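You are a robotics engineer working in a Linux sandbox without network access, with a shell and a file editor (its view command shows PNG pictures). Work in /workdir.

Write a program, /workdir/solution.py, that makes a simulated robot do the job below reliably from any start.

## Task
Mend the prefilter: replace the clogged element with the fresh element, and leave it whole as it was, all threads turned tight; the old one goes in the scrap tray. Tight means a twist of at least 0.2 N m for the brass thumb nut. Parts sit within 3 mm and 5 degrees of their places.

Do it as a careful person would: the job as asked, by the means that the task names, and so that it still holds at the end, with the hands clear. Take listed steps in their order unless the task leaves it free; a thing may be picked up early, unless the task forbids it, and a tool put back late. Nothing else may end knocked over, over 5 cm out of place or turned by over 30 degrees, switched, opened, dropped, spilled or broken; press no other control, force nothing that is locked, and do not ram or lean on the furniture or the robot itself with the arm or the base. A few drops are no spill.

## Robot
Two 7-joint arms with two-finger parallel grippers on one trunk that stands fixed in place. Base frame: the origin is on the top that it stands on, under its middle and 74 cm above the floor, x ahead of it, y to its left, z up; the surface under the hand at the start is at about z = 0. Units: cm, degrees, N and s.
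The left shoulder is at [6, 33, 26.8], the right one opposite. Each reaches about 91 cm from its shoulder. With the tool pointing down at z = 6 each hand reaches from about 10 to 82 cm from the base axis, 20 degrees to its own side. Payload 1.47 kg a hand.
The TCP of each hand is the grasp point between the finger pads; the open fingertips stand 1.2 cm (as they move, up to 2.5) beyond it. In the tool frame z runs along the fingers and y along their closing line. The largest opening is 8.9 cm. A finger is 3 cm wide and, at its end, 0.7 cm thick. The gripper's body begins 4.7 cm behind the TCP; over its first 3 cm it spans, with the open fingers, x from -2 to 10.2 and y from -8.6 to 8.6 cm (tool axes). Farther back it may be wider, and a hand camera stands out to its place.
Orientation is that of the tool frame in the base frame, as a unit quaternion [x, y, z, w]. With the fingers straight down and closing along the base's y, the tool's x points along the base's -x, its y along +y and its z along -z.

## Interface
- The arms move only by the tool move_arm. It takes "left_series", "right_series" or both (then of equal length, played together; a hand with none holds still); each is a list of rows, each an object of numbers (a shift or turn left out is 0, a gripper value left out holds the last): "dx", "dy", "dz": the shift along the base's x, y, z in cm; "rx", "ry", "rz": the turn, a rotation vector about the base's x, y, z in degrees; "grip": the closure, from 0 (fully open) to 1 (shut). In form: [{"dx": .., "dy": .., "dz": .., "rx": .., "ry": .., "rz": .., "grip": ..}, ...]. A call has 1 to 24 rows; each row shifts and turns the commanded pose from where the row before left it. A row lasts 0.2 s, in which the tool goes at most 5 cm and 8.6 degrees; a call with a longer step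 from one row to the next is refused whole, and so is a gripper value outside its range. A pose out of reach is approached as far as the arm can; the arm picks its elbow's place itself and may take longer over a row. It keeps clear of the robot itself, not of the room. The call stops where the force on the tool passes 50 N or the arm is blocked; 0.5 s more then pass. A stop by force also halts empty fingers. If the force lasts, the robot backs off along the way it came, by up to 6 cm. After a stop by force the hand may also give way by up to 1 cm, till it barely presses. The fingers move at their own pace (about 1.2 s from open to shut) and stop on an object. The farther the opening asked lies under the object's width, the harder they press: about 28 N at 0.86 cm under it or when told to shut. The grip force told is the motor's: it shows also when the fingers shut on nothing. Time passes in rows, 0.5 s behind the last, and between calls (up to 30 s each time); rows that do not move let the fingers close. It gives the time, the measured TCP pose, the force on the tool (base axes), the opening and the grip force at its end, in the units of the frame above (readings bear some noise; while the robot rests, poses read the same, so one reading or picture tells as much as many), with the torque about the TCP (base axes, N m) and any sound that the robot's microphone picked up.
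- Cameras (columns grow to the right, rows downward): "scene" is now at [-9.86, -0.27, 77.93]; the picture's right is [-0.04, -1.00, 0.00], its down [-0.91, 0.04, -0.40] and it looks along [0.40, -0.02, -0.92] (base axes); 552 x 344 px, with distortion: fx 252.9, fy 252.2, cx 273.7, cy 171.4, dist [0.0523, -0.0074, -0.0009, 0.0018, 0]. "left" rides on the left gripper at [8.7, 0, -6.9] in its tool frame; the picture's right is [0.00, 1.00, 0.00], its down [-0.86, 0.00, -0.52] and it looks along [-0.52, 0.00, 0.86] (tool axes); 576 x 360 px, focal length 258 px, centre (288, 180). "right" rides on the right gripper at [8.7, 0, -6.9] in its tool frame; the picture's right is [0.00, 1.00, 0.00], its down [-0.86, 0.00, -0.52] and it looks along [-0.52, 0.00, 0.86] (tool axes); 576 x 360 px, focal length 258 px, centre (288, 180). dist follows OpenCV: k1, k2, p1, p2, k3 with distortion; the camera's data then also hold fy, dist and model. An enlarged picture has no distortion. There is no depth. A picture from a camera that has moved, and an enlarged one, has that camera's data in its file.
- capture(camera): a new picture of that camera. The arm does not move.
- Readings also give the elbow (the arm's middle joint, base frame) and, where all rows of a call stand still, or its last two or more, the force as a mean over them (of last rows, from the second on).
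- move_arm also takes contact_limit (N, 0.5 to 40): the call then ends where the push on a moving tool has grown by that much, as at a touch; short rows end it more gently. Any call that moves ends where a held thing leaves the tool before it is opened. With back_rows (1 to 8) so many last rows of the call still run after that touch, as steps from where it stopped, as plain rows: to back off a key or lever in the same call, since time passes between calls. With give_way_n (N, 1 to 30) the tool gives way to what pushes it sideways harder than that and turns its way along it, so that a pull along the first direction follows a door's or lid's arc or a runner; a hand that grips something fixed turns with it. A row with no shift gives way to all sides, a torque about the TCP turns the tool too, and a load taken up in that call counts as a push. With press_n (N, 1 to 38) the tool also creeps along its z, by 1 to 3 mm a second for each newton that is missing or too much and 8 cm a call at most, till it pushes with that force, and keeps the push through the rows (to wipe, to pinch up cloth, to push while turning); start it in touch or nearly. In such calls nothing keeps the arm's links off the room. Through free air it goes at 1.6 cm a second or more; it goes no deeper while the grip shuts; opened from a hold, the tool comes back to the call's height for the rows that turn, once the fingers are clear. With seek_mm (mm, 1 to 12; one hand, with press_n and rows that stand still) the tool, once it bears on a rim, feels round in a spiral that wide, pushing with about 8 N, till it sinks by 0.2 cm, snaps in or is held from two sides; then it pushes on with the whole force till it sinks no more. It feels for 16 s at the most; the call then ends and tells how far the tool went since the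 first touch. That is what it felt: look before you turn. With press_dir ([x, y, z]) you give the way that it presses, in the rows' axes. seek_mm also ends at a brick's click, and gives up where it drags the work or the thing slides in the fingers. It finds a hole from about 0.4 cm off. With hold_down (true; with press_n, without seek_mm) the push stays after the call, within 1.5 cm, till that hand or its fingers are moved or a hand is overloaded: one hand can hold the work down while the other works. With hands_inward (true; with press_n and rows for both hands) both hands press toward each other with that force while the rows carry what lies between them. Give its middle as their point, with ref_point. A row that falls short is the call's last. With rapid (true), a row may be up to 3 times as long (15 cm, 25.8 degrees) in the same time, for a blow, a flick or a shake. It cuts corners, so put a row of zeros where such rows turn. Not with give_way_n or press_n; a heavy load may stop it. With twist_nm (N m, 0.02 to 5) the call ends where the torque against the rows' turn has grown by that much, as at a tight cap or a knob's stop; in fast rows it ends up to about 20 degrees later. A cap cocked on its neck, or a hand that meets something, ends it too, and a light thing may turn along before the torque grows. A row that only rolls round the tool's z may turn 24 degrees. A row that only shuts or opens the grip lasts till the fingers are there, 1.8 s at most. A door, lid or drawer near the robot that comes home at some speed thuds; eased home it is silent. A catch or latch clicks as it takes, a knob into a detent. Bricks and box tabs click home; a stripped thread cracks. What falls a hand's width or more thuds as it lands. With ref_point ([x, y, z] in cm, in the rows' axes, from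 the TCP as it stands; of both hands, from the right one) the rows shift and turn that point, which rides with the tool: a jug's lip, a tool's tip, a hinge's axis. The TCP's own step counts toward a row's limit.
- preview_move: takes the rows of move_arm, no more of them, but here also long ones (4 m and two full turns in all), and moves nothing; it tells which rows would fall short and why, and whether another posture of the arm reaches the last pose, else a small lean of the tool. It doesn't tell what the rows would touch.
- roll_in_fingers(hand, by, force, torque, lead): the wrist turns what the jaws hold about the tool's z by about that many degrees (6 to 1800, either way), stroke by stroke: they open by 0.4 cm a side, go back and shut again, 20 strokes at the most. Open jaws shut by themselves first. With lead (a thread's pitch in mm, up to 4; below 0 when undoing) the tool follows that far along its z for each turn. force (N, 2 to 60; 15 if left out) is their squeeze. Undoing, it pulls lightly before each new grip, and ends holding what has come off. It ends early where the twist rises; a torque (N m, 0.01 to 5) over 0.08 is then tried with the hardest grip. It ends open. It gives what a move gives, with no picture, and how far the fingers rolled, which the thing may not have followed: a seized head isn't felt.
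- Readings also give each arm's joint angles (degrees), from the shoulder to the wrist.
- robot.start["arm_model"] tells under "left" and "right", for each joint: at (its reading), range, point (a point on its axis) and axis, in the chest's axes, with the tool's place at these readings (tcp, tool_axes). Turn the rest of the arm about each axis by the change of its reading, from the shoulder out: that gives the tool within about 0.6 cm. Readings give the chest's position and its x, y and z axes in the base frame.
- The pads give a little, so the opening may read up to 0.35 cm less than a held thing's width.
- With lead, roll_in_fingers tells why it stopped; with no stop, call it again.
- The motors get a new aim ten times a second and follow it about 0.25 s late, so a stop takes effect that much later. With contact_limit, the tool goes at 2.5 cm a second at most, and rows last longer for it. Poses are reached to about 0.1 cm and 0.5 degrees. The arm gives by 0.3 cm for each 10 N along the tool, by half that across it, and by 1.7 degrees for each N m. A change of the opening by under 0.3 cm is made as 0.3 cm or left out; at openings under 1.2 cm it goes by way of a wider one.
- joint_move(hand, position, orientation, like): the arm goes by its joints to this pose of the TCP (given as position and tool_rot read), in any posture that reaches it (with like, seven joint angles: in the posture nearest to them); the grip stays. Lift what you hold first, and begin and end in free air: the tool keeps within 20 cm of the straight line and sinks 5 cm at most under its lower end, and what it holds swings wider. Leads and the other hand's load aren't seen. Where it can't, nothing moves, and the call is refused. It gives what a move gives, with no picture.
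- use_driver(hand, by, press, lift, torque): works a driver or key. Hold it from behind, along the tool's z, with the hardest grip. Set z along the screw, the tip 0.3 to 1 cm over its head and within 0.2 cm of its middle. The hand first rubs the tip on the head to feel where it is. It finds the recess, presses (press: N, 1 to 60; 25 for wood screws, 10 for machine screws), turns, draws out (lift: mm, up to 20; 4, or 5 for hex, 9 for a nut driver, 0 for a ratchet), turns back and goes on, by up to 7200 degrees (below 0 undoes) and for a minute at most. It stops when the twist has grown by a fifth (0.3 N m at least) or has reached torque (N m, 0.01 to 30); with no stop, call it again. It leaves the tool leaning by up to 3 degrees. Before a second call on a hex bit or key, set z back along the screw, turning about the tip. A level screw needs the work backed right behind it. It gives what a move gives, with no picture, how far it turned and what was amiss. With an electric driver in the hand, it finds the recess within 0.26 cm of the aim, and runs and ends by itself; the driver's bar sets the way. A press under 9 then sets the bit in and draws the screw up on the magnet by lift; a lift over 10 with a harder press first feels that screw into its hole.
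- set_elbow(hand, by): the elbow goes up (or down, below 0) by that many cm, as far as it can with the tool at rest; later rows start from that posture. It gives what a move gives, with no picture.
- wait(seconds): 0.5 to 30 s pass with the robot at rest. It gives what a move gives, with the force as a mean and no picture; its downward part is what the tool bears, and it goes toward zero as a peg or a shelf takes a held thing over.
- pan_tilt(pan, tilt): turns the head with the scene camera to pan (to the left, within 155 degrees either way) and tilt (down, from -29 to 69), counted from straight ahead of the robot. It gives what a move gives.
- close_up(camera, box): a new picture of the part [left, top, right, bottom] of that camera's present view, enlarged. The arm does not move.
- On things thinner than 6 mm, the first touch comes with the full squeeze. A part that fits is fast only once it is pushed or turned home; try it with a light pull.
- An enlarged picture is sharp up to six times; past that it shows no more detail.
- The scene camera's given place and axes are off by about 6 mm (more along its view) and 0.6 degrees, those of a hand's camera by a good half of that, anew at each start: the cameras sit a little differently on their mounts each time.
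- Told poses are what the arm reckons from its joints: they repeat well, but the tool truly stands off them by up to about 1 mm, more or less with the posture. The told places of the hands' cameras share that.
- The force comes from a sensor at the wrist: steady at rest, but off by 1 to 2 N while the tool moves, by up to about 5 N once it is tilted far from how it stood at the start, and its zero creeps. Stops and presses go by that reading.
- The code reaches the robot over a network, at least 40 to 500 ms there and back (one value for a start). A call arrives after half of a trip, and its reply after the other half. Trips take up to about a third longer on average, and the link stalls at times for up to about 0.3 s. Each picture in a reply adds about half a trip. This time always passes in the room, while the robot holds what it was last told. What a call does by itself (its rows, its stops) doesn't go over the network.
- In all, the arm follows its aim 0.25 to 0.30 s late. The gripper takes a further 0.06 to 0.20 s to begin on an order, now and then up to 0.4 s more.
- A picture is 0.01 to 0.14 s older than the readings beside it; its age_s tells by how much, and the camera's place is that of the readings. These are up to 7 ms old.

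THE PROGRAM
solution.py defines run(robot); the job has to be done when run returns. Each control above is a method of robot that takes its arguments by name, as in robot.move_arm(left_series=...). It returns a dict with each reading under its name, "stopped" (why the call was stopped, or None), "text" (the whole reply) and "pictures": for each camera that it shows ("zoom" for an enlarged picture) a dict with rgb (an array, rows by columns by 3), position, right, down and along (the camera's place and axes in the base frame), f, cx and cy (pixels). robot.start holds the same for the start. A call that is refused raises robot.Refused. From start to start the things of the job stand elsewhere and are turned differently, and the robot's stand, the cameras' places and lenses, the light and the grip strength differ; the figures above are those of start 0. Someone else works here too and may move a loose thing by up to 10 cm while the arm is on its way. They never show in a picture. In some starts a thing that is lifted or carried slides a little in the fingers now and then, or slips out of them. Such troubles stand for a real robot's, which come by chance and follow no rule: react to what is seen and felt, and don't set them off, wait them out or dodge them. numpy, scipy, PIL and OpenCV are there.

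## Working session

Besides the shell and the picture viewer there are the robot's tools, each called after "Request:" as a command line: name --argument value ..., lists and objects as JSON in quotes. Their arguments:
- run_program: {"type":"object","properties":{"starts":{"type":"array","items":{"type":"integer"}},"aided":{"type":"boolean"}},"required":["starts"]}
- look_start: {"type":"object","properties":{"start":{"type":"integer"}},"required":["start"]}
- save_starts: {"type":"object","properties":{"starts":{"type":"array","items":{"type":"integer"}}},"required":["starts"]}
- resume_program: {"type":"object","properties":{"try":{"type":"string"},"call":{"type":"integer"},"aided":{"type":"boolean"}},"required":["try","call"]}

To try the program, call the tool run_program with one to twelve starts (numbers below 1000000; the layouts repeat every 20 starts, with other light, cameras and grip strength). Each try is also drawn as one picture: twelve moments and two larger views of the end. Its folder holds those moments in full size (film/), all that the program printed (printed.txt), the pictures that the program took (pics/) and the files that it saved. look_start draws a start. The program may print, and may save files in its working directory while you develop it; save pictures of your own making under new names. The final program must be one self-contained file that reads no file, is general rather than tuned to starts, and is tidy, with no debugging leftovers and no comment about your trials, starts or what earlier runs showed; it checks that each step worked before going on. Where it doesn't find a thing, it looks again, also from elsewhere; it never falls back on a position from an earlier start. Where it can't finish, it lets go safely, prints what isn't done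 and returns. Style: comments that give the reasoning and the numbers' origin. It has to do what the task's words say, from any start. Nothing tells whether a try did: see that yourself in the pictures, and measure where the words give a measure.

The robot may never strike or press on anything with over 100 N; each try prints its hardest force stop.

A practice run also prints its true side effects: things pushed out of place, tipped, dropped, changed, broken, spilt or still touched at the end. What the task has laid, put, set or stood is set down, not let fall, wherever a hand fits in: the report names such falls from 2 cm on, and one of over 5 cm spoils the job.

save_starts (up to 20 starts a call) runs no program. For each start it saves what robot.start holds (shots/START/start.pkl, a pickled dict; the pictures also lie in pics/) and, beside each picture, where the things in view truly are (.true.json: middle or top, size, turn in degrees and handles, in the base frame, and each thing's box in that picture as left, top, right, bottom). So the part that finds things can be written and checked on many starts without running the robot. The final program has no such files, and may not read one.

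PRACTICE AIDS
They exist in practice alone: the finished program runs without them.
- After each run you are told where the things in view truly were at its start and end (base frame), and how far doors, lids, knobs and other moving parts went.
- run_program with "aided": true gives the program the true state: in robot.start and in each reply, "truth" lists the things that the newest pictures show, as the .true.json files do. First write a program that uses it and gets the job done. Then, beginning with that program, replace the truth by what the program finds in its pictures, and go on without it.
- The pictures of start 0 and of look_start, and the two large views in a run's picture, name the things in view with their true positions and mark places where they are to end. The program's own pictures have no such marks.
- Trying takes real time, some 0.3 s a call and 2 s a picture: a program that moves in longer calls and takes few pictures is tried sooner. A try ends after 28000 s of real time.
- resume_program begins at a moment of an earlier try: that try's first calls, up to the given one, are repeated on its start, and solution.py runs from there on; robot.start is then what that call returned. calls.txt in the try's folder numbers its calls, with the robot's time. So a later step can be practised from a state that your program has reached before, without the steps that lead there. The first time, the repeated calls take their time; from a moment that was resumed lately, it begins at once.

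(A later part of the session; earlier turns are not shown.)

```bash
cd /workdir && cat dev/a_head.py dev/b_arm.py
```

```text
"""Replace the prefilter's clogged element with the fresh one.

Both thumb nuts come off, then the cover, then the clogged element, which goes into the scrap tray; the
fresh element, the cover and the nuts go on in the opposite order. Every place is measured with the cameras.
A part that was moved or has slipped away is searched for, stood up again if it fell over, and the step is
repeated. The right hand does the work; the left one only fetches what has rolled out of the right one's reach.

Units are cm, degrees, N and N m, in the base frame. The hand's attitude is given as `phi`, the bearing of
its camera side (the fingers close across it), and `lean`, its turn about the closing line (camera side up).
"""
import contextlib
import copy
import functools
import itertools
import math
from typing import NamedTuple

import cv2
import numpy as np
from scipy.optimize import least_squares
from scipy.spatial import ConvexHull
from scipy.spatial.transform import Rotation

# ---------------------------------------------------------------- the robot's and the parts' dimensions

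OPEN = 8.88                 # the opening that the open fingers read
FINGER_TIP = 2.45           # how far nearly shut fingertips stand beyond the TCP
FINGER_HALF_WIDTH = 1.5
CAMERA = (8.7, 0.0, -6.9)   # in the tool frame
SHOULDER = {"left": np.array([6.0, 33.0]), "right": np.array([6.0, -33.0])}
SHOULDER_HEIGHT = 26.8
UPPER_ARM, FOREARM = 29.77, 35.2
WRIST_BACK = 24.7           # the wrist's bend lies this far behind the TCP
WRIST_OFFSET = 7.6          # and this far beside the tool's axis
WRIST_RANGE = 105.0         # rolled farther from outward than this, the arm starts to swing its elbow
STROKE = 161.0              # one swing of the wrist on a nut: seven rows of 23 degrees (24 are allowed)

STUD_SPAN = 9.6
STUD_TOP = 12.8
PITCH = 0.1
HOLE_RADIUS = 0.34          # between that of the nut's bore and that of the cover's holes
SOCKET_FLOOR = 4.0          # the element and the cover's bowl both stand on it
BAR_TOP = 11.4              # the top of the fitted cover, where the nuts sit
NUT_TOP = 13.2
CRUISE = 17.3               # at this height of the TCP the fingertips pass 1.6 cm over the nuts
TRAY_HALF = np.array([6.5, 5.0])
TRAY_RIM = 2.2
TRAY_FLOOR = 0.4
LEAFLET_HALF = np.array([21.0, 9.65])   # the foot of the leaflet's stand
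LEAFLET_TOP = 26.5
LEAFLET_LEAN = 15.3                     # the board rises from the foot's front edge, and ends this far back


class Trouble(Exception):
    """A step did not go as planned, and can be tried again."""


class OutOfReach(Trouble):
    """The arm cannot get to a place; nothing has moved."""


class Lost(Trouble):
    """A thing was searched for everywhere, in vain."""


def wrap(angle):
    return (angle + 180.0) % 360.0 - 180.0


def unit(angle):
    return np.array([math.cos(math.radians(angle)), math.sin(math.radians(angle))])


def axes(angle):
    """The level directions along and across a bearing, as rows."""
    return np.array([unit(angle), unit(angle + 90)])


def bearing(vector):
    return math.degrees(math.atan2(vector[1], vector[0]))


def apart(a, b):
    return math.hypot(a[0] - b[0], a[1] - b[1])


def at(xy, z):
    return np.array([xy[0], xy[1], z], float)


def cheapest(options):
    """The items of (cost, item) pairs, by rising cost."""
    return [item for _, item in sorted(options, key=lambda option: option[0])]


def frame(pose):
    """The axes of a thing whose pose is (x, y, z of its middle, bearing of its tilt, tilt, roll)."""
    return Rotation.from_euler("zyz", pose[:2:-1], degrees=True).as_matrix()


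class Part(NamedTuple):
    """A round piece of a thing between two heights on its axis; `half_length` draws it out along y."""
    radius: float
    low: float
    high: float
    colour: str
    soft: bool = False
    half_length: float = 0.0

    def rim(self, z, step):
        """Rows of point and tangent round the piece at the height z."""
        turn = np.linspace(0, 2 * np.pi, 2 * max(4, round(np.pi * self.radius / step)), endpoint=False) + 0.01
        x, y = np.cos(turn), np.sin(turn)
        rows = [np.c_[self.radius * x, self.radius * y + self.half_length * np.sign(y), z + 0 * x, -y, x, 0 * x]]
        rows += [[(side * self.radius, along, z, 0, 1, 0)] for side in (-1, 1)
                 for along in np.arange(step / 2 - self.half_length, self.half_length, step)]
        return np.vstack(rows)

    def holds(self, points):
        across = np.hypot(points[..., 0], np.maximum(abs(points[..., 1]) - self.half_length, 0))
        return (across < self.radius - 0.03) & (points[..., 2] > self.low - 1e-3) & (points[..., 2] < self.high + 1e-3)


class Kind:
    """A kind of loose thing: its shape, how it can come to rest, and where it is gripped."""

    def __init__(self, parts, holes, rests, leans, perches, above, waist, step, chance=0.5):
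        self.parts = parts
        self.rests = rests          # the tilts at which it rests on a flat top
        self.leans = leans          # and those at which it can lean on a rim
        self.perches = perches      # where it can land on the filter: level, distance from the middle, tilts
        self.above = above          # the TCP's height over its top in the grip from above
        self.waist = waist          # where on its axis it is gripped when it has fallen over
        self.step = step            # the spacing of the points on its edges
        self.chance = chance        # the best score that other things reach when they are taken for it
        self.head, self.body = parts[-1], max(parts, key=lambda p: p.high - p.low)
        self.height, self.round = self.head.high, not self.head.half_length
        self.size = max(math.hypot(p.radius + p.half_length, self.height / 2) for p in parts)
        rims = {(p.radius, z): p.rim(z, step) for p in parts for z in (p.low, p.high)}
        bores = [Part(HOLE_RADIUS, z, z, "").rim(z, step) + [0, y, 0, 0, 0, 0] for y, z in holes]
        self.rims = np.vstack([*rims.values(), *bores])
        self.hulls = {p: np.vstack([p.rim(p.low, step), p.rim(p.high, step)])[:, :3] for p in parts}
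        self.hull = np.vstack(list(self.hulls.values()))

    def level(self, tilt):
        """The height of its middle over its lowest point."""
        return -self.placed(self.hull, [0, 0, 0, 0, tilt, 0])[:, 2].min()

    def nearest_rest(self, tilt):
        return min(self.rests, key=lambda rest: abs(rest - tilt))

    def placed(self, points, pose):
        return (np.asarray(points) - [0, 0, self.height / 2]) @ frame(pose).T + pose[:3]

    def contours(self, pose, eye):
        """Points on the edges that can be seen from `eye`, and the points 1 mm farther along them."""
        eye = (eye - pose[:3]) @ frame(pose) + [0, 0, self.height / 2]
        rows, away = [self.rims], math.hypot(eye[0], eye[1])
        for part, side in itertools.product(self.parts, (-1, 1)):
            if away > part.radius and not part.half_length:
                flank = part.radius * unit(bearing(eye) + side * math.degrees(math.acos(part.radius / away)))
                rows += [[(*flank, z, 0, 0, 1)] for z in np.arange(part.low + 0.15, part.high, self.step)]
        rows = np.vstack(rows)
        rays = eye - rows[:, :3]
        rays /= np.linalg.norm(rays, axis=1, keepdims=True)
        probes = rows[:, None, :3] + rays[:, None] * np.geomspace(0.12, 7.0, 12)[:, None]
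        rows = rows[~np.any([p.holds(probes).any(1) for p in self.parts if p.colour != "clear"], 0)]
        return self.placed(rows[:, :3], pose), self.placed(rows[:, :3] + 0.1 * rows[:, 3:], pose)


def element(colour):
    """A pleated cylinder with a blue foot ring. The pads take its upper 2.7 cm, well over the socket."""
    parts = [Part(1.6, 0.0, 0.6, "blue"), Part(1.6, 0.6, 4.6, colour, True), Part(1.58, 4.6, 5.0, colour, True)]
    return Kind(parts, [], [0, 90, 180], [40, 140], [(SOCKET_FLOOR, 3.0, [0, 90, 180])], above=-0.3, waist=2.8, step=0.45)


FRESH, CLOGGED = element("pale"), element("yellow")
# A knurled disc on a neck; it also rests at 50 degrees, on the edges of both. Gripped 0.95 cm over its
# top, the fingertips cover the disc and stay 0.3 cm over what the neck stands on.
NUT = Kind([Part(0.7, 0.0, 0.7, "yellow"), Part(1.29, 0.7, 1.8, "yellow")], [(0, 0.0), (0, 1.8)],
           [0, 50, 90, 180], [140], [(BAR_TOP - 1.0, 6.0, [0, 50, 90, 180])], above=0.95, waist=1.25, step=0.3)
# A clear bowl under a flange and a bar with two holes. Gripped by the bar, the fingertips end at the flange;
# gripped low on the bowl, the fingers stay clear of the bar.
COVER = Kind([Part(2.4, 0.0, 6.0, "clear", True), Part(2.4, 6.0, 6.3, "pale"), Part(1.4, 6.3, 7.4, "pale", False, 5.0)],
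             [(y, z) for y in (-STUD_SPAN / 2, STUD_SPAN / 2) for z in (6.3, 7.4)],
             [0, 90, 180], [50, 130], [(SOCKET_FLOOR, 1.5, [0]), (SOCKET_FLOOR + 2.5, 1.5, [0])], above=1.3, waist=2.4, step=0.7, chance=0.37)



# ---------------------------------------------------------------- the arm

def attitude(phi, lean=0.0):
    return Rotation.from_euler("yz", [180.0 + lean, phi - 180.0], degrees=True)


def closure(opening):
    return float(np.clip(1.0 - opening / OPEN, 0.0, 1.0))


def as_row(shift, turn=Rotation.identity()):
    values = [*shift, *turn.as_rotvec(degrees=True)]
    return dict(zip(("dx", "dy", "dz", "rx", "ry", "rz"), map(float, values)))


class Aim(NamedTuple):
    """A pose of the hand."""
    pos: np.ndarray
    phi: float
    lean: float = 0.0

    rot = property(lambda self: attitude(self.phi, self.lean))

    def at_height(self, z):
        return self._replace(pos=at(self.pos, z))

    def backed(self, distance):
        return self._replace(pos=self.carry([0, 0, -distance]))

    def toward(self, other, share):
        return Aim(*(a + share * (b - a) for a, b in zip(self, other)))

    def carry(self, points):
        """Points of the tool frame, in the base frame."""
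        return self.pos + self.rot.apply(points)

    def local(self, points):
        return self.rot.inv().apply(points - self.pos)


class Hand:
    """One arm. Rows are steps from the commanded pose, so that pose is tracked in `aim` and `aim_rot`."""

    def __init__(self, robot, side, wall_gaps):
        self.robot, self.side, self.wall_gaps, self.now = robot, side, wall_gaps, robot.start
        self.aim, self.aim_rot = self.pos, self.rot
        self.held = None    # the width of what it carries

    def read(self, key):
        return np.array(self.now[f"{self.side}_{key}"], float)

    pos = property(lambda self: self.read("position"))
    rot = property(lambda self: Rotation.from_quat(self.read("tool_rot")))
    force = property(lambda self: self.read("wrist_force"))
    width = property(lambda self: float(self.read("gripper_width")))
    joints = property(lambda self: self.read("joint angles"))

    def outward(self, xy):
        return bearing(np.asarray(xy)[:2] - SHOULDER[self.side])

    def roll_to(self, angle, xy):
        """This bearing as a `phi` that the wrist reaches without winding up: within half a turn of outward."""
        return self.outward(xy) + wrap(angle - self.outward(xy))

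    def posture(self, aim):
        """The arm's usual posture for a pose: the elbow is up, and both links lie in one upright plane.

        Gives that plane's bearing, the span from shoulder to wrist, and each link's angle from the upright.
        """
        wrist = aim.carry([0, 0, -WRIST_BACK])
        out, up = apart(wrist, SHOULDER[self.side]) - WRIST_OFFSET, max(wrist[2] - SHOULDER_HEIGHT, 0.0)
        span, line = math.hypot(out, up), math.degrees(math.atan2(out, up))

        def corner(a, b):
            return math.degrees(math.acos(np.clip((a * a + span * span - b * b) / (2 * a * span), -1, 1)))

        return self.outward(wrist), span, line - corner(UPPER_ARM, FOREARM), line + corner(FOREARM, UPPER_ARM)

    def cramped(self, aim):
        """Whether the elbow, which bulges 10 cm from its joint, would come near a wall.

        It leans back as the hand comes in. And as the arm folds up fully, to a span of 14 cm, it swings out
        sideways; a lean lowers the wrist and calls for more margin against that.
        """
        plane, span, upper, _ = self.posture(aim)
        elbow = SHOULDER[self.side] + UPPER_ARM * math.sin(math.radians(upper)) * unit(plane)
        return span < 15.5 + 0.13 * max(aim.lean, 0) or self.wall_gaps(elbow) < 11.0

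    def awkward(self, xy, slack):
        """By how much a place is too near or too far for an upright grip, behind the head's mast, or by the other arm."""
        shoulder = SHOULDER[self.side]
        radius, to_mast = apart(xy, shoulder), np.linalg.norm(np.linspace(shoulder, xy[:2], 30), axis=1).min()
        return max(0.0, max(24.0 - radius, radius - 68.0, 10.0 - to_mast, 20.0 - apart(xy, shoulder * [1, -1])) - slack)

    @property
    def pose(self):
        camera_side, closing = self.aim_rot.as_matrix().T[:2]
        lean = math.degrees(math.asin(np.clip(camera_side[2], -1, 1)))
        return Aim(self.aim.copy(), self.roll_to(bearing(closing) + 90.0, self.aim), lean)

    def call(self, name, **args):
        try:
            self.now = getattr(self.robot, name)(**args)
        finally:
            self.resync()
        if self.held and self.width < self.held - 0.3:
            self.held = None
            raise Trouble("it slipped out of the fingers")

    def resync(self):
        """Keep the tracked pose within what the arm's accuracy and its give under force explain."""
        give = 0.08 + 0.035 * np.linalg.norm(self.force) * (not self.now.get("stopped"))
        self.aim = np.clip(self.aim, self.pos - give, self.pos + give)
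        off = (self.aim_rot * self.rot.inv()).as_rotvec(degrees=True)
        off = np.where(abs(off) > 1.0, 0.0, np.clip(off, -0.4, 0.4))
        self.aim_rot = Rotation.from_rotvec(off, degrees=True) * self.rot

    def play(self, rows, **options):
        """Run any number of rows; gives the reason if they were stopped."""
        for first in range(0, len(rows), 24):
            part = rows[first:first + 24]
            for row in part:
                self.aim = self.aim + [row.get(k, 0.0) for k in ("dx", "dy", "dz")]
                turn = [row.get(k, 0.0) for k in ("rx", "ry", "rz")]
                self.aim_rot = Rotation.from_rotvec(turn, degrees=True) * self.aim_rot
            self.call("move_arm", **{f"{self.side}_series": part}, **options)
            if self.now["stopped"]:
                break
        return self.now["stopped"]

    def rows(self, way, step, turn):
        rows, start, last = [], self.pose, self.aim_rot
        for goal in way:
            shift, swing = goal.pos - start.pos, math.hypot(goal.phi - start.phi, goal.lean - start.lean)
            count = max(1, math.ceil(np.linalg.norm(shift) / step), math.ceil(swing / turn))
            for k in range(1, count + 1):
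                rot = start.toward(goal, k / count).rot
                rows.append(as_row(shift / count, rot * last.inv()))
                last = rot
            start = goal
        return rows

    def reaches(self, way):
        rows = self.rows(way, 10.0, 25.0)
        return len(rows) <= 24 and "every row is in reach" in self.robot.preview_move(
            **{f"{self.side}_series": rows})["text"]

    def head_for(self, goal, opening=None):
        """Go straight toward a pose through free air, as far as the arm can; gives the reason if it was stopped.

        The elbow swings along by a quarter of the wrist's roll, so it is watched every 45 degrees.
        """
        rows, start = self.rows([goal], 3.0, 7.5), self.pose
        if opening is not None:
            rows[0]["grip"] = closure(opening)
        elif np.linalg.norm(goal.pos - self.aim) < 0.1 and (goal.rot * self.aim_rot.inv()).magnitude() < 0.01:
            return None
        for part in np.array_split(rows, max(1, math.ceil(abs(goal.phi - start.phi) / 45))):
            before = self.wall_gaps(self.read("elbow"))
            if self.play(list(part)):
                return self.now["stopped"]
            if self.wall_gaps(self.read("elbow")) < min(17.0, before - 0.5):
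                self.raise_elbow()
        return None

    def move(self, goal, opening=None):
        stopped = self.head_for(goal, opening)
        if stopped or np.linalg.norm(self.pos - goal.pos) > 0.6:
            raise Trouble(stopped or "a pose is out of reach")

    def raise_elbow(self):
        self.call("set_elbow", hand=self.side, by=10)

    def feel(self, pos, limit, step=0.4):
        """Go straight toward pos, `step` in 0.2 s, till the push has grown by `limit`; tells if it has."""
        shift = pos - self.aim
        count = max(1, math.ceil(np.linalg.norm(shift) / step))
        return bool(self.play([as_row(shift / count)] * count, contact_limit=limit))

    def settle(self, goal):
        """Trim the pose by its readings: a plain move is only good to 0.1 cm and 0.5 degrees."""
        for _ in range(4):
            shift, turn = goal.pos - self.pos, goal.rot * self.rot.inv()
            if apart(goal.pos, self.pos) < 0.035 and math.degrees(turn.magnitude()) < 0.3:
                return
            self.play([as_row(shift, turn)])

    def grip(self, opening):
        self.held = None
        self.play([{"grip": closure(opening)}])

    def repose(self, aim):
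        """Go by the joints to an upright pose in the usual posture. The joints' offsets are from the arm's model."""
        plane, _, upper, fore = self.posture(aim)
        mirror, shoulder, wrist = -1 if self.side == "left" else 1, upper - 10.16, 167.3 - fore
        joints = [mirror * plane, shoulder, 0.0, 180 - shoulder - wrist, 0.0, wrist, mirror * wrap(plane - aim.phi)]
        self.aim, self.aim_rot = aim.pos, aim.rot
        self.call("joint_move", hand=self.side, position=aim.pos.tolist(),
                  orientation=aim.rot.as_quat().tolist(), like=joints)
```

```bash
cd /workdir && cat dev/c_see.py dev/d_table.py
```

```text
# ---------------------------------------------------------------- seeing

class View:
    """One picture with the camera that took it. What it shows on the `screens` (flat quadrangles) is ignored."""

    def __init__(self, picture, screens):
        self.rgb, self.screens = np.asarray(picture["rgb"], np.float32), screens
        self.origin = np.array(picture["position"], float)
        self.axes = np.array([picture[k] for k in ("right", "down", "along")], float)
        self.focus = np.array([picture["f"], picture.get("fy") or picture["f"]])
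        self.centre = np.array([picture["cx"], picture["cy"]])
        self.dist = picture.get("dist")
        # The green table is the reference for all colours, which takes the camera's cast out.
        green, blue = tints(self.rgb[::4, ::4])
        table = green > 0.1
        self.table_tints = (np.median(green[table]), np.median(blue[table])) if table.mean() > 0.1 else (0.22, -0.11)

    def placed(self, origin, axes):
        view = copy.copy(self)
        view.origin, view.axes = origin, axes
        return view

    def pixels(self, points):
        local = (np.asarray(points, float) - self.origin) @ self.axes.T
        depth = np.maximum(local[..., 2], 1e-3)
        x, y = local[..., 0] / depth, local[..., 1] / depth
        if self.dist is not None:
            k1, k2, p1, p2, k3 = self.dist
            r2 = np.minimum(x * x + y * y, 3.0)
            gain = 1 + r2 * (k1 + r2 * (k2 + r2 * k3))
            x, y = (x * gain + 2 * p1 * x * y + p2 * (r2 + 2 * x * x),
                    y * gain + 2 * p2 * x * y + p1 * (r2 + 2 * y * y))
        return np.stack([x, y], -1) * self.focus + self.centre

    def shows(self, points):
        uv = self.pixels(points)
        seen = ((uv >= 0) & (uv <= np.array(self.rgb.shape[1::-1]) - 1)).all(-1)
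        for corners in self.screens:    # for a point high over the table they are mere background
            rays = corners - self.origin
            sides = np.sign((points - self.origin) @ np.cross(rays, np.roll(rays, 1, 0)).T)
            seen &= (abs(sides.sum(-1)) < 4) | (points[..., 2] > 3.0)
        return seen

    def colours(self, points):
        uv = self.pixels(points).astype(np.float32)
        return cv2.remap(self.rgb, uv[..., 0], uv[..., 1], cv2.INTER_LINEAR, borderMode=cv2.BORDER_REPLICATE)

    def plan(self, xy, z, half, cell):
        """A square grid of points at the height z, and the colours seen there."""
        steps = np.arange(-half, half + cell / 2, cell)
        x, y = np.meshgrid(xy[0] + steps, xy[1] + steps, indexing="ij")
        points = np.stack([x, y, np.full_like(x, z)], -1)
        return points, self.colours(points)

    def cast(self, points, z):
        """Where the lines of sight through these points meet the level z."""
        ray = np.asarray(points, float) - self.origin
        return (self.origin + ray * (z - self.origin[2]) / ray[..., 2:])[..., :2]


def circle(xy, z, radii, count):
    """Points on concentric level circles, as an array of angles by radii by 3."""
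    turn = np.linspace(0, 2 * np.pi, count, endpoint=False)[:, None]
    radii = np.atleast_1d(radii)[None]
    x, y = xy[0] + radii * np.cos(turn), xy[1] + radii * np.sin(turn)
    return np.stack([x, y, np.full_like(x, z)], -1)


def tints(colours):
    """Green over red and blue over green, as logarithms: they hardly change with the light."""
    log = np.log(np.asarray(colours) + 8.0)
    return log[..., 1] - log[..., 0], log[..., 2] - log[..., 1]


def colour_maps(colours, table_tints):
    """How surely each cell has each of the parts' colours, from 0 to 1.

    Against the table's tints, white and bare metal lie near (-0.25, 0), brass and the clogged element near
    (-0.45, -0.7), the blue ring near (0.1, 0.5), the red tray near (-1.1, 0) and the table seen through the
    clear bowl near (-0.15, 0); the limits lie between them.
    """
    def beyond(value, blur):
        return np.clip(0.5 + value / blur, 0, 1).astype(np.float32)

    green, blue = (tint - table for tint, table in zip(tints(colours), table_tints))
    glare = beyond(colours[..., :2].min(-1) - 235, 20)  # a highlight washes out any colour
    plain = beyond(green + 0.6, 0.2) * beyond(blue + 0.3, 0.15)
    return {"yellow": np.maximum(beyond(-0.25 - blue, 0.15) * beyond(green + 0.9, 0.2), glare),
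            "pale": np.maximum(beyond(-0.12 - green, 0.1) * plain, glare),
            "clear": np.maximum(beyond(-0.07 - green, 0.08) * plain, glare),
            "blue": beyond(blue - 0.2, 0.15)}


class Plan:
    """A picture redrawn as seen from above at one height, to match edges and colours on."""

    def __init__(self, view, xy, z, half, cell):
        self.view, self.z, self.cell, self.facings = view, z, cell, {}
        self.points, colours = view.plan(xy, z, half, cell)
        seen = view.shows(self.points)
        gx, gy = np.gradient(cv2.GaussianBlur(np.log(colours + 20.0), (0, 0), 0.9), axis=(0, 1))
        self.moments = np.dstack([(a * b).sum(-1) * seen for a, b in ((gx, gx), (gy, gy), (gx, gy))])
        self.maps = {name: share * seen for name, share in colour_maps(colours, view.table_tints).items()}

    def cells(self, xy):
        """Plan points as (column, row), the order in which OpenCV takes them."""
        return ((xy - self.points[0, 0, :2]) / self.cell)[..., ::-1].astype(np.float32)

    @staticmethod
    def clarity(moments, normal):
        """How clear an edge with this normal is: one half at a change of 4 % a cell, none if 34 degrees askew."""
        xx, yy, cross = np.moveaxis(moments, -1, 0)
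        c, s = np.float32(np.cos(np.radians(normal))), np.float32(np.sin(np.radians(normal)))
        across = xx * c * c + yy * s * s + 2 * cross * c * s
        edge = np.maximum(np.sqrt(np.maximum(across, 0)) - 1.5 * np.sqrt(np.maximum(xx + yy - across, 0)), 0)
        return edge / (edge + 0.04)

    def votes(self, points, normals, weights, reach):
        """The weighted clarity of an outline for each shift of up to `reach` cells."""
        size = 2 * reach + 1
        votes = np.zeros((size, size), np.float32)
        for cell, normal, weight in zip(self.cells(points).tolist(), normals, weights):
            normal = 5 * round(normal / 5) % 180
            if normal not in self.facings:
                self.facings[normal] = self.clarity(self.moments, normal)
            votes += np.float32(weight) * cv2.getRectSubPix(self.facings[normal], (size, size), cell)
        return votes

    def outline(self, kind, pose):
        """A thing's edges as points, normals and weights. Ten dummy points favour poses that explain more."""
        here, ahead = (self.view.cast(p, self.z) for p in kind.contours(pose, self.view.origin))
        lengths = 10 * np.linalg.norm(ahead - here, axis=1)
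        return here, np.degrees(np.arctan2(*(ahead - here).T[::-1])) + 90, lengths / (lengths.sum() + 10)

    def stencils(self, kind, pose):
        """Weights for each colour's map: for it inside the thing's silhouette, against it in a band around."""
        labels = np.zeros(self.points.shape[:2], np.uint8)
        hulls = [(kind.placed(hull, pose), k + 1) for k, hull in enumerate(kind.hulls.values())]
        for hull, label in sorted(hulls, key=lambda h: -np.linalg.norm(h[0].mean(0) - self.view.origin)):
            corners = np.int32(8 * self.cells(self.view.cast(hull, self.z)))
            cv2.fillConvexPoly(labels, cv2.convexHull(corners), label, shift=3)
        band = (cv2.dilate(labels, cv2.getStructuringElement(cv2.MORPH_ELLIPSE, (7, 7))) > 0) & (labels == 0)
        stencils = {}
        for k, part in enumerate(kind.parts):   # the thin ring counts threefold: only it tells an element's ends apart
            stencils[part.colour] = stencils.get(part.colour, 0) + (labels == k + 1) * (1 + 2.0 * (part.colour == "blue"))
        area = max(sum(s.sum() for s in stencils.values()), 1)
        return {colour: np.float32(s / area - 0.5 * band / max(band.sum(), 1)) for colour, s in stencils.items()}

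    def score(self, kind, pose):
        """How much better than by chance a thing in this pose explains the picture: half by edges, half by colours."""
        points, normals, weights = self.outline(kind, pose)
        moments = cv2.remap(self.moments, self.cells(points)[None], None, cv2.INTER_LINEAR)[0]
        fill = sum((self.maps[colour] * s).sum() for colour, s in self.stencils(kind, pose).items())
        return float(self.clarity(moments, normals) @ weights + fill) / 2 - kind.chance

    def sweep(self, kind, pose, half):
        """The best score of this pose when shifted by up to `half`, and the pose so shifted."""
        n = round(half / self.cell)
        votes = self.votes(*self.outline(kind, pose), n)
        for colour, stencil in self.stencils(kind, pose).items():
            votes += cv2.matchTemplate(self.maps[colour], stencil[n:-n, n:-n], cv2.TM_CCORR)
        best = np.unravel_index(votes.argmax(), votes.shape)
        return float(votes[best]) / 2 - kind.chance, pose + np.r_[(np.array(best) - n) * self.cell, 0, 0, 0, 0]


def guess_poses(view, kind, xy, half, floor, tilts):
    """Scored poses of a thing that rests on this level within `half` of xy, the best first."""
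    # The outline changes with the direction of view, so it is drawn anew for tiles some 25 degrees wide.
    count = math.ceil(half / (0.22 * (view.origin[2] - floor)))
    tile, found = half / count, []
    for shift, tilt in itertools.product(itertools.product(range(1 - count, count, 2), repeat=2), tilts):
        middle, z = np.asarray(xy)[:2] + tile * np.array(shift), floor + kind.level(tilt)
        plan = Plan(view, middle, z, tile + 1.4 * kind.size, kind.step / 3)
        if plan.maps[kind.head.colour].sum() * plan.cell ** 2 < 2.0:  # less than half a nut's face
            continue
        turns = 360 if tilt % 180 else 1 if kind.round else 180
        tried = [plan.sweep(kind, np.array([*middle, z, angle, tilt, 0.0]), tile)
                 for angle in np.arange(0, turns, min(15, 35 / kind.size))]  # the far end moves 0.6 cm a step
        kept = []
        for score, pose in sorted(tried, key=lambda t: -t[0]):
            if all(apart(pose, other) > 1.5 or abs(wrap(pose[3] - other[3])) > 40 for _, other in kept):
                kept.append((score, pose))
        found += kept[:3]
    return sorted(found, key=lambda f: -f[0])


def refine_pose(views, kind, pose, doubt):
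    """Fit a guess from the first view to all views, which tell its height. Gives its score less `doubt`, and it."""
    plans = [Plan(view, pose, pose[2], 3.0 + 1.4 * kind.size, kind.step / 3) for view in views]

    def score(p):  # a thing is more likely to rest as it does on a flat top
        return np.mean([plan.score(kind, p) for plan in plans]) - doubt(kind, p) - 0.001 * abs(p[4] - kind.nearest_rest(p[4]))

    sight = np.r_[(views[0].origin - pose[:3]) / (views[0].origin[2] - pose[2]), 0, 0, 0]
    pose = max((pose + rise * sight for rise in np.arange(-0.25, 2.6, 0.25)), key=score)
    best, turn = score(pose), math.degrees(1 / kind.size)
    moves = [sight, *np.diag([1, 1, 1, turn, turn, turn])[:6 if pose[4] % 180 and not kind.round else 5]]
    for step in (0.3, 0.15, 0.07):
        for _ in range(6):
            before = best
            for move, sign in itertools.product(moves, (step, -step)):
                trial = score(pose + sign * move)
                if trial > best + 1e-4:
                    best, pose = trial, pose + sign * move
            if best == before:
                break
    return best, pose


class Disc(NamedTuple):
    xy: np.ndarray
    score: float
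    yellow: bool


def fit_disc(view, xy, z, radius):
    """Refine a disc on its rim; gives its middle, its radius and the share of the rim that agrees."""
    xy, size = np.array(xy, float), radius
    for window in (0.18, 0.08):
        points = circle(xy, z, size * (1 + np.linspace(-window, window, 41)), 90)
        colours = cv2.GaussianBlur(view.colours(points), (0, 0), sigmaX=0.2 / window, sigmaY=0.6)
        slope = np.linalg.norm(np.gradient(colours, axis=1), axis=-1)
        # The innermost strong edge on each spoke is the face's rim; those farther out belong to the flank.
        crest = (slope[:, 1:-1] >= slope[:, :-2]) & (slope[:, 1:-1] > slope[:, 2:])
        crest &= slope[:, 1:-1] > 0.45 * slope.max(1, keepdims=True)
        index = crest.argmax(1) + 1
        good = crest.any(1) & (slope[np.arange(90), index] > 6 * window)
        if good.sum() < 20:
            return xy, size, 0.0
        rim = points[np.arange(90), index, :2][good]
        fit = least_squares(lambda p: np.linalg.norm(rim - p[:2], axis=1) - p[2], [*xy, size],
                            loss="cauchy", f_scale=0.015 * radius)
        xy, size = fit.x[:2], fit.x[2]
    return xy, size, float((abs(fit.fun) < 0.035 * radius).sum() / 90)


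def find_discs(view, xy, half, z, radius, share=0.62, tolerance=0.12):
    """Level discs of this radius and height within `half` of xy, of whose rim `share` is seen; clearest first."""
    xy, cell = np.asarray(xy)[:2], radius / 10
    reach, normals = round(half / cell), range(0, 360, 10)
    plan = Plan(view, xy, z, (reach + 13) * cell, cell)
    votes = plan.votes(np.array([xy + radius * unit(a) for a in normals]), normals, [1 / 36] * 36, reach)
    peaks = np.argwhere((votes > share) & (votes >= cv2.dilate(votes, np.ones((7, 7)))))
    discs = []
    for peak in sorted(peaks, key=lambda p: -votes[tuple(p)])[:8]:
        middle, size, seen = fit_disc(view, xy + (peak - reach) * cell, z, radius)
        face = np.median(view.colours(circle(middle, z, [0.5 * size, 0.7 * size], 24)).reshape(-1, 3), 0)
        if seen >= 0.8 * share and abs(size / radius - 1) < tolerance and all(apart(middle, d.xy) > radius for d in discs):
            discs.append(Disc(middle, float(votes[tuple(peak)]) * seen, bool(tints(face)[1] < -0.35)))
    return sorted(discs, key=lambda d: -d.score)


def find_nut_pairs(view, xy, half):
    """Pairs of brass discs at the height and the spacing of the fitted nuts."""
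    nuts = [disc.xy for disc in find_discs(view, xy, half, NUT_TOP, NUT.head.radius) if disc.yellow]
    return [sorted(pair, key=sum) for pair in itertools.combinations(nuts, 2) if abs(apart(*pair) - STUD_SPAN) < 0.6]


def find_tray(view, xy, half):
    """Middle and bearing of the red patch, if it has the whole tray's size."""
    points, colours = view.plan(xy, TRAY_RIM - 0.2, half, 0.2)
    green, blue = tints(cv2.GaussianBlur(colours, (0, 0), 1.0))
    red = ((green < -0.5) & (blue > -0.4) & view.shows(points)).astype(np.uint8)
    count, labels = cv2.connectedComponents(red)
    for label in range(1, count):
        middle, size, angle = cv2.minAreaRect(points[labels == label][:, :2].astype(np.float32))
        if np.allclose(sorted(size, reverse=True), 2 * TRAY_HALF, atol=1.5):
            return np.array(middle), angle + 90 * (size[1] > size[0])
    return None


def on_leaflet(stands, across, up):
    """Points of the leaflet's board for stands at (x, y, bearing); -1 and 1 are the board's edges."""
    turn = np.exp(1j * np.radians(stands[..., 2:]))
    plan = turn * (across * LEAFLET_HALF[0] + 1j * ((up + 1) / 2 * LEAFLET_LEAN - LEAFLET_HALF[1]))
    return np.stack(np.broadcast_arrays(stands[..., :1] + plan.real, stands[..., 1:2] + plan.imag,
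                                        (up + 1) / 2 * LEAFLET_TOP), -1)


def find_leaflet(view, xy, edge_gaps):
    """The stand on the table whose board is brightest against its surroundings, by a coarse and a fine search."""
    along, edge, best = np.tile(np.linspace(-0.9, 0.9, 7), 2), np.repeat([-1, 1], 7), np.array([*xy, 0.0])
    for half, step, margin in ((60.0, 2.0, 0.1), (3.0, 0.3, 0.04)):     # 3 degrees move its ends by 1 cm
        steps = np.arange(-half, half, step)
        stands = best + np.array(list(itertools.product(steps, steps, 3 * steps)))
        stands, scores = stands[edge_gaps(on_leaflet(stands, np.array([-1, 1]), -1)).min(1) > -6.0], []
        for batch in np.array_split(stands, len(stands) // 5000 + 1):
            inside, outside = (on_leaflet(batch, np.r_[along, size * edge], np.r_[size * edge, along])
                               for size in (1 - margin, 1 + margin))
            contrast = np.log((view.colours(inside)[..., 0] + 20) / (view.colours(outside)[..., 0] + 20))
            scores += list((np.clip(contrast, -0.4, 0.4) * view.shows(outside)).mean(1))
        best = stands[np.argmax(scores)]
    return best


class Camera:
    def __init__(self, robot, name, screens):
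        self.robot, self.name, self.screens = robot, name, screens

    def whole(self):
        return View(self.robot.capture(camera=self.name)["pictures"][self.name], self.screens)

    def part(self, wide, point, reach):
        """A picture of `reach` cm round a point, enlarged by no more than the six times that stay sharp."""
        height, width = wide.rgb.shape[:2]
        half = max(wide.focus[1] * reach / max((point - wide.origin) @ wide.axes[2], 1.0), height / 11.5)
        if half >= height / 2:
            return self.whole()
        half = np.array([half * width / height, half])
        middle = np.clip(wide.pixels(point), half, [width, height] - half)
        box = [int(round(v)) for v in (*(middle - half), *(middle + half))]
        return View(self.robot.close_up(camera=self.name, box=box)["pictures"]["zoom"], self.screens)


class HeadCamera(Camera):
    """The scene camera. `shift` is how far it is off its given place."""

    def __init__(self, robot, screens):
        super().__init__(robot, "scene", screens)
        self.shift, self.wide = np.zeros(3), None

    def look(self, point=None, reach=None):
        if point is None:
            view = self.wide = self.whole()
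        else:
            view = self.part(self.wide, point, reach)
        return view.placed(view.origin + self.shift, view.axes)


class HandCamera(Camera):
    """A hand's camera. `mount` is its shift and turn from the seat that it is told to have."""

    def __init__(self, robot, hand, screens):
        super().__init__(robot, hand.side, screens)
        self.hand, self.lens, back = hand, View(robot.start["pictures"][hand.side], screens), hand.rot.inv()
        self.seat, self.mount = (back.apply(self.lens.origin - hand.pos), back.apply(self.lens.axes)), np.zeros(6)

    def pose(self, pos, rot, mount):
        return (pos + rot.apply(self.seat[0] + mount[:3]),
                (rot * Rotation.from_rotvec(mount[3:], degrees=True)).apply(self.seat[1]))

    def look(self, point, reach):
        pose = self.pose(self.hand.pos, self.hand.rot, self.mount)
        return self.part(self.lens.placed(*pose), point, reach).placed(*pose)

    def calibrate(self, sightings, studs):
        """Fit the mount and both studs to sightings of the nuts; gives the studs and the median miss.

        A mounting error turns with the wrist and the studs do not, so sightings at different rolls part them.
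        """
        def misses(p):
            for index, pos, rot, ray in sightings:
                origin, axes = self.pose(pos, rot, p[4:])
                line = ray @ axes
                yield (origin + line * (NUT_TOP - origin[2]) / line[2])[:2] - p[2 * index:2 * index + 2]

        def misfit(p):  # the mount is off by some 0.4 cm and degrees; arcsinh softens a bad sighting
            return np.concatenate([p[4:] / 0.4, *(3 * np.arcsinh(miss / 0.06) for miss in misses(p))])

        fit = least_squares(misfit, np.r_[studs[0], studs[1], self.mount]).x
        self.mount = fit[4:]
        return [fit[:2], fit[2:4]], float(np.median([np.linalg.norm(miss) for miss in misses(fit)]))



# ---------------------------------------------------------------- what stands where

class Block(NamedTuple):
    """An upright prism with a rounded rectangle for its plan."""
    xy: np.ndarray
    top: float
    radius: float = 0.0
    half: tuple = (0.0, 0.0)
    angle: float = 0.0

    def gap(self, points):
        """The gap to each point, below 0 inside. Height counts double, since it is known better."""
        over = abs((points[..., :2] - self.xy) @ axes(self.angle).T) - self.half
        beside = np.linalg.norm(np.maximum(over, 0), axis=-1) + np.minimum(over.max(-1), 0) - self.radius
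        return np.maximum(beside, 2 * (points[..., 2] - self.top))


@functools.cache
def hand_shape(opening, lean=0.0):
    """Points on the hand's outside in the tool frame: fingers, knuckles, body, wrist and camera."""
    half = opening / 2
    cuts = np.array([(-20.0, 4.5, 4.5), (-7.7, 3.8, 4.5), (-4.7, 2.0, max(half + 4.2, 6.5)), (-3.2, 1.8, half + 4.0),
                     (-1.5, 1.5, half + 2.6), (0.5, 1.3, half + 1.0), (FINGER_TIP, 1.3, half + 0.8)])  # z, x, y
    square = [(x, y) for x in (-1, 0, 1) for y in np.linspace(-1, 1, 9) if x or abs(y) == 1]
    points = [(x * np.interp(z, cuts[:, 0], cuts[:, 1]), y * np.interp(z, cuts[:, 0], cuts[:, 2]), z)
              for z in (*cuts[:, 0], 1.5, -0.5, -2.4, -4.0, -5.7, -6.7, -10.0, -13.0, -16.0) for x, y in square]
    camera = [(x, y, -4.7) for x in np.linspace(3.0, 10.2, 6) for y in np.linspace(-2.5, 2.5, 5)]
    wrist = 6.0 if lean < 30 else WRIST_OFFSET + 4.5    # in a far lean its bend may hang low on any side
    points += [(*wrist * unit(turn), -WRIST_BACK) for turn in range(0, 360, 15)]
    return np.array([*points, *camera, (11.0, -2.5, -8.5), (11.0, 2.5, -8.5)])


class Thing:
    """A loose part. Its `place` is "home" on the filter, "aside" on the table, "tray", or "astray"."""

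    def __init__(self, name, kind, place):
        self.name, self.kind, self.place, self.pose = name, kind, place, None
        self.misses = []    # the aims of the grips that have failed on it since it was last held

    xy = property(lambda self: self.pose[:2])
    upright = property(lambda self: abs(self.pose[4]) < 25)

    def stand(self, xy, floor, angle=0.0, tilt=0):
        self.pose = np.array([*xy[:2], floor + self.kind.level(tilt), angle, tilt, 0.0])

    def point(self, height):
        """The point of its axis at this height over its foot."""
        return self.kind.placed([0, 0, height], self.pose)

    def hull(self):
        return self.kind.placed(self.kind.hull, self.pose)

    def blocks(self):
        for part, hull in self.kind.hulls.items():
            points, plan = self.kind.placed(hull, self.pose), axes(self.pose[3])
            low, high = (f(points[:, :2] @ plan.T, axis=0) for f in (np.min, np.max))
            radius = part.radius * (self.pose[4] % 180 == 0)
            half = np.maximum((high - low) / 2 - radius, 0)
            yield Block((low + high) / 2 @ plan, points[:, 2].max(), radius, half, self.pose[3])


class Table:
    """What stands on the table, to keep the hand and its load clear of it."""

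    MIDDLE = np.array([28.0, 6.0])      # of the space between the arms that both reach well

    def __init__(self):
        self.blocks = {"mast": [Block(np.zeros(2), 80.0, 1.5, (2.5, 2.0)), Block(np.zeros(2), 3.0, 5.5)],
                       "shoulders": [Block(xy, 40.0, 8.5) for xy in SHOULDER.values()]}
        self.edges, self.screens = np.array([[1.0, 0.0, -1000.0]]), []     # none are known yet

    def note(self, thing):
        self.blocks[thing.name] = list(thing.blocks())

    def note_filter(self, studs):
        """The plate with the socket and the studs; the pipe fittings may be on either of its long sides."""
        centre, axis = np.mean(studs, 0), bearing(studs[1] - studs[0])
        self.blocks["filter"] = [Block(centre, 1.0, 0.0, (7.7, 4.2), axis), Block(centre, 4.5, 3.2),
                                 Block(centre, 3.3, 1.0, (1.2, 4.6), axis)]
        self.blocks["studs"] = [Block(stud, STUD_TOP, 0.5) for stud in studs]

    def note_tray(self, middle, angle):
        walls = [Block(middle + side * TRAY_HALF * across @ axes(angle), TRAY_RIM, 0.2, TRAY_HALF * across[::-1], angle)
                 for side in (-1, 1) for across in np.eye(2)]
        self.blocks.update({"tray": [Block(middle, TRAY_FLOOR, 0.0, TRAY_HALF, angle)], "tray walls": walls})

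    def chart(self, view):
        """Note the table's edges and the leaflet's stand, as a flight of steps, from the head's view."""
        self.screens.clear()
        points, colours = view.plan(self.MIDDLE, 0.0, 64.0, 0.5)
        top = (tints(cv2.GaussianBlur(colours, (0, 0), 0.8))[0] > view.table_tints[0] - 0.15) & view.shows(points)
        labels = cv2.connectedComponents(cv2.morphologyEx(np.uint8(top), cv2.MORPH_OPEN, np.ones((5, 5))))[1]
        self.edges = ConvexHull(points[labels == np.bincount(labels[labels > 0]).argmax()][:, :2]).equations
        stand = find_leaflet(view, self.MIDDLE, self.edge_gaps)
        xy, angle, corners = stand[:2], stand[2], np.array([(-1, -1), (1, -1), (1, 1), (-1, 1)])
        self.blocks["leaflet"] = [Block(xy + inset * unit(angle + 90), LEAFLET_TOP * (k + 1) / 8, 0.5,
                                        LEAFLET_HALF - [0, inset], angle)
                                  for k, inset in enumerate(np.arange(8) * LEAFLET_LEAN / 16)]
        # Its print shows the very parts that are looked for, so the board and its foot are screened off.
        self.screens += [on_leaflet(stand, *(1.05 * corners.T)),
                         np.c_[xy + corners * (LEAFLET_HALF + 0.8) @ axes(angle), np.zeros(4)]]
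        LOG("leaflet", stand)

    def edge_gaps(self, points, facing=-1.0):
        """The gap to the table's edges, or to those that face ahead by that much. They are seen to about 1.5 cm."""
        edges = self.edges[self.edges[:, 0] >= facing]
        return -(points[..., :2] @ edges[:, :2].T + edges[:, 2]).max(-1) - 1.5

    def wall_gaps(self, points):
        """Walls stand behind the table's far edges."""
        return self.edge_gaps(points, 0.3)

    def gaps(self, points, but=()):
        """The gap from each point to anything but the things named."""
        gaps = [block.gap(points) for name, blocks in self.blocks.items() if name not in but for block in blocks]
        return np.min(gaps if "walls" in but else [*gaps, self.wall_gaps(points)], 0)

    def room(self, points, but=()):
        return float(self.gaps(points, but).min())

    def doubt(self, kind, pose):
        """What a match loses where a thing cannot rest: 0.1 for each cm that it floats, sinks in or is off the table."""
        hull = kind.placed(kind.hull, pose)
        floor, room = hull[:, 2].min(), self.room(hull, ("walls",))
        # The table's level is exact, whereas the blocks are up to 1 cm too big.
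        return 0.1 * max(0.0, min(floor - 0.2, room - 0.6), -floor - 0.2, -room - 1.0, -self.edge_gaps(hull).min() - 3.0)

    def free_spots(self, thing, avoid, awkward):
        """Places to put a thing aside, each with a cost: best are near ones with room round them, in easy reach."""
        grid = self.MIDDLE + np.array(list(itertools.product(np.arange(-30, 30, 1.5), repeat=2)))
        radius = max(part.radius + 0.7 * part.half_length for part in thing.kind.parts)
        gap, edge = self.gaps(np.c_[grid, np.zeros(len(grid))]) - radius, self.edge_gaps(grid)
        way, right = (np.linalg.norm(grid - xy, axis=1) for xy in (thing.xy, SHOULDER["right"]))
        unease = np.maximum(right - 62, 0) + np.maximum(15 - edge, 0) + sum(
            np.maximum(least - np.linalg.norm(grid - xy, axis=1), 0)
            for xy, least in [(SHOULDER["left"], 24), ((0, 0), 21), (SHOULDER["right"], 32), *avoid])
        costs, spots = 0.1 * way - 0.4 * np.minimum(gap, 5.5) + 0.3 * unease, []
        for k in np.argsort(costs):
            if (len(spots) < 60 and gap[k] > 1.5 and edge[k] > 6 and not awkward(grid[k], -2.0)
                    and all(apart(grid[k], xy) > 2.5 for _, xy in spots)):
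                spots.append((costs[k], grid[k]))
        return spots
```

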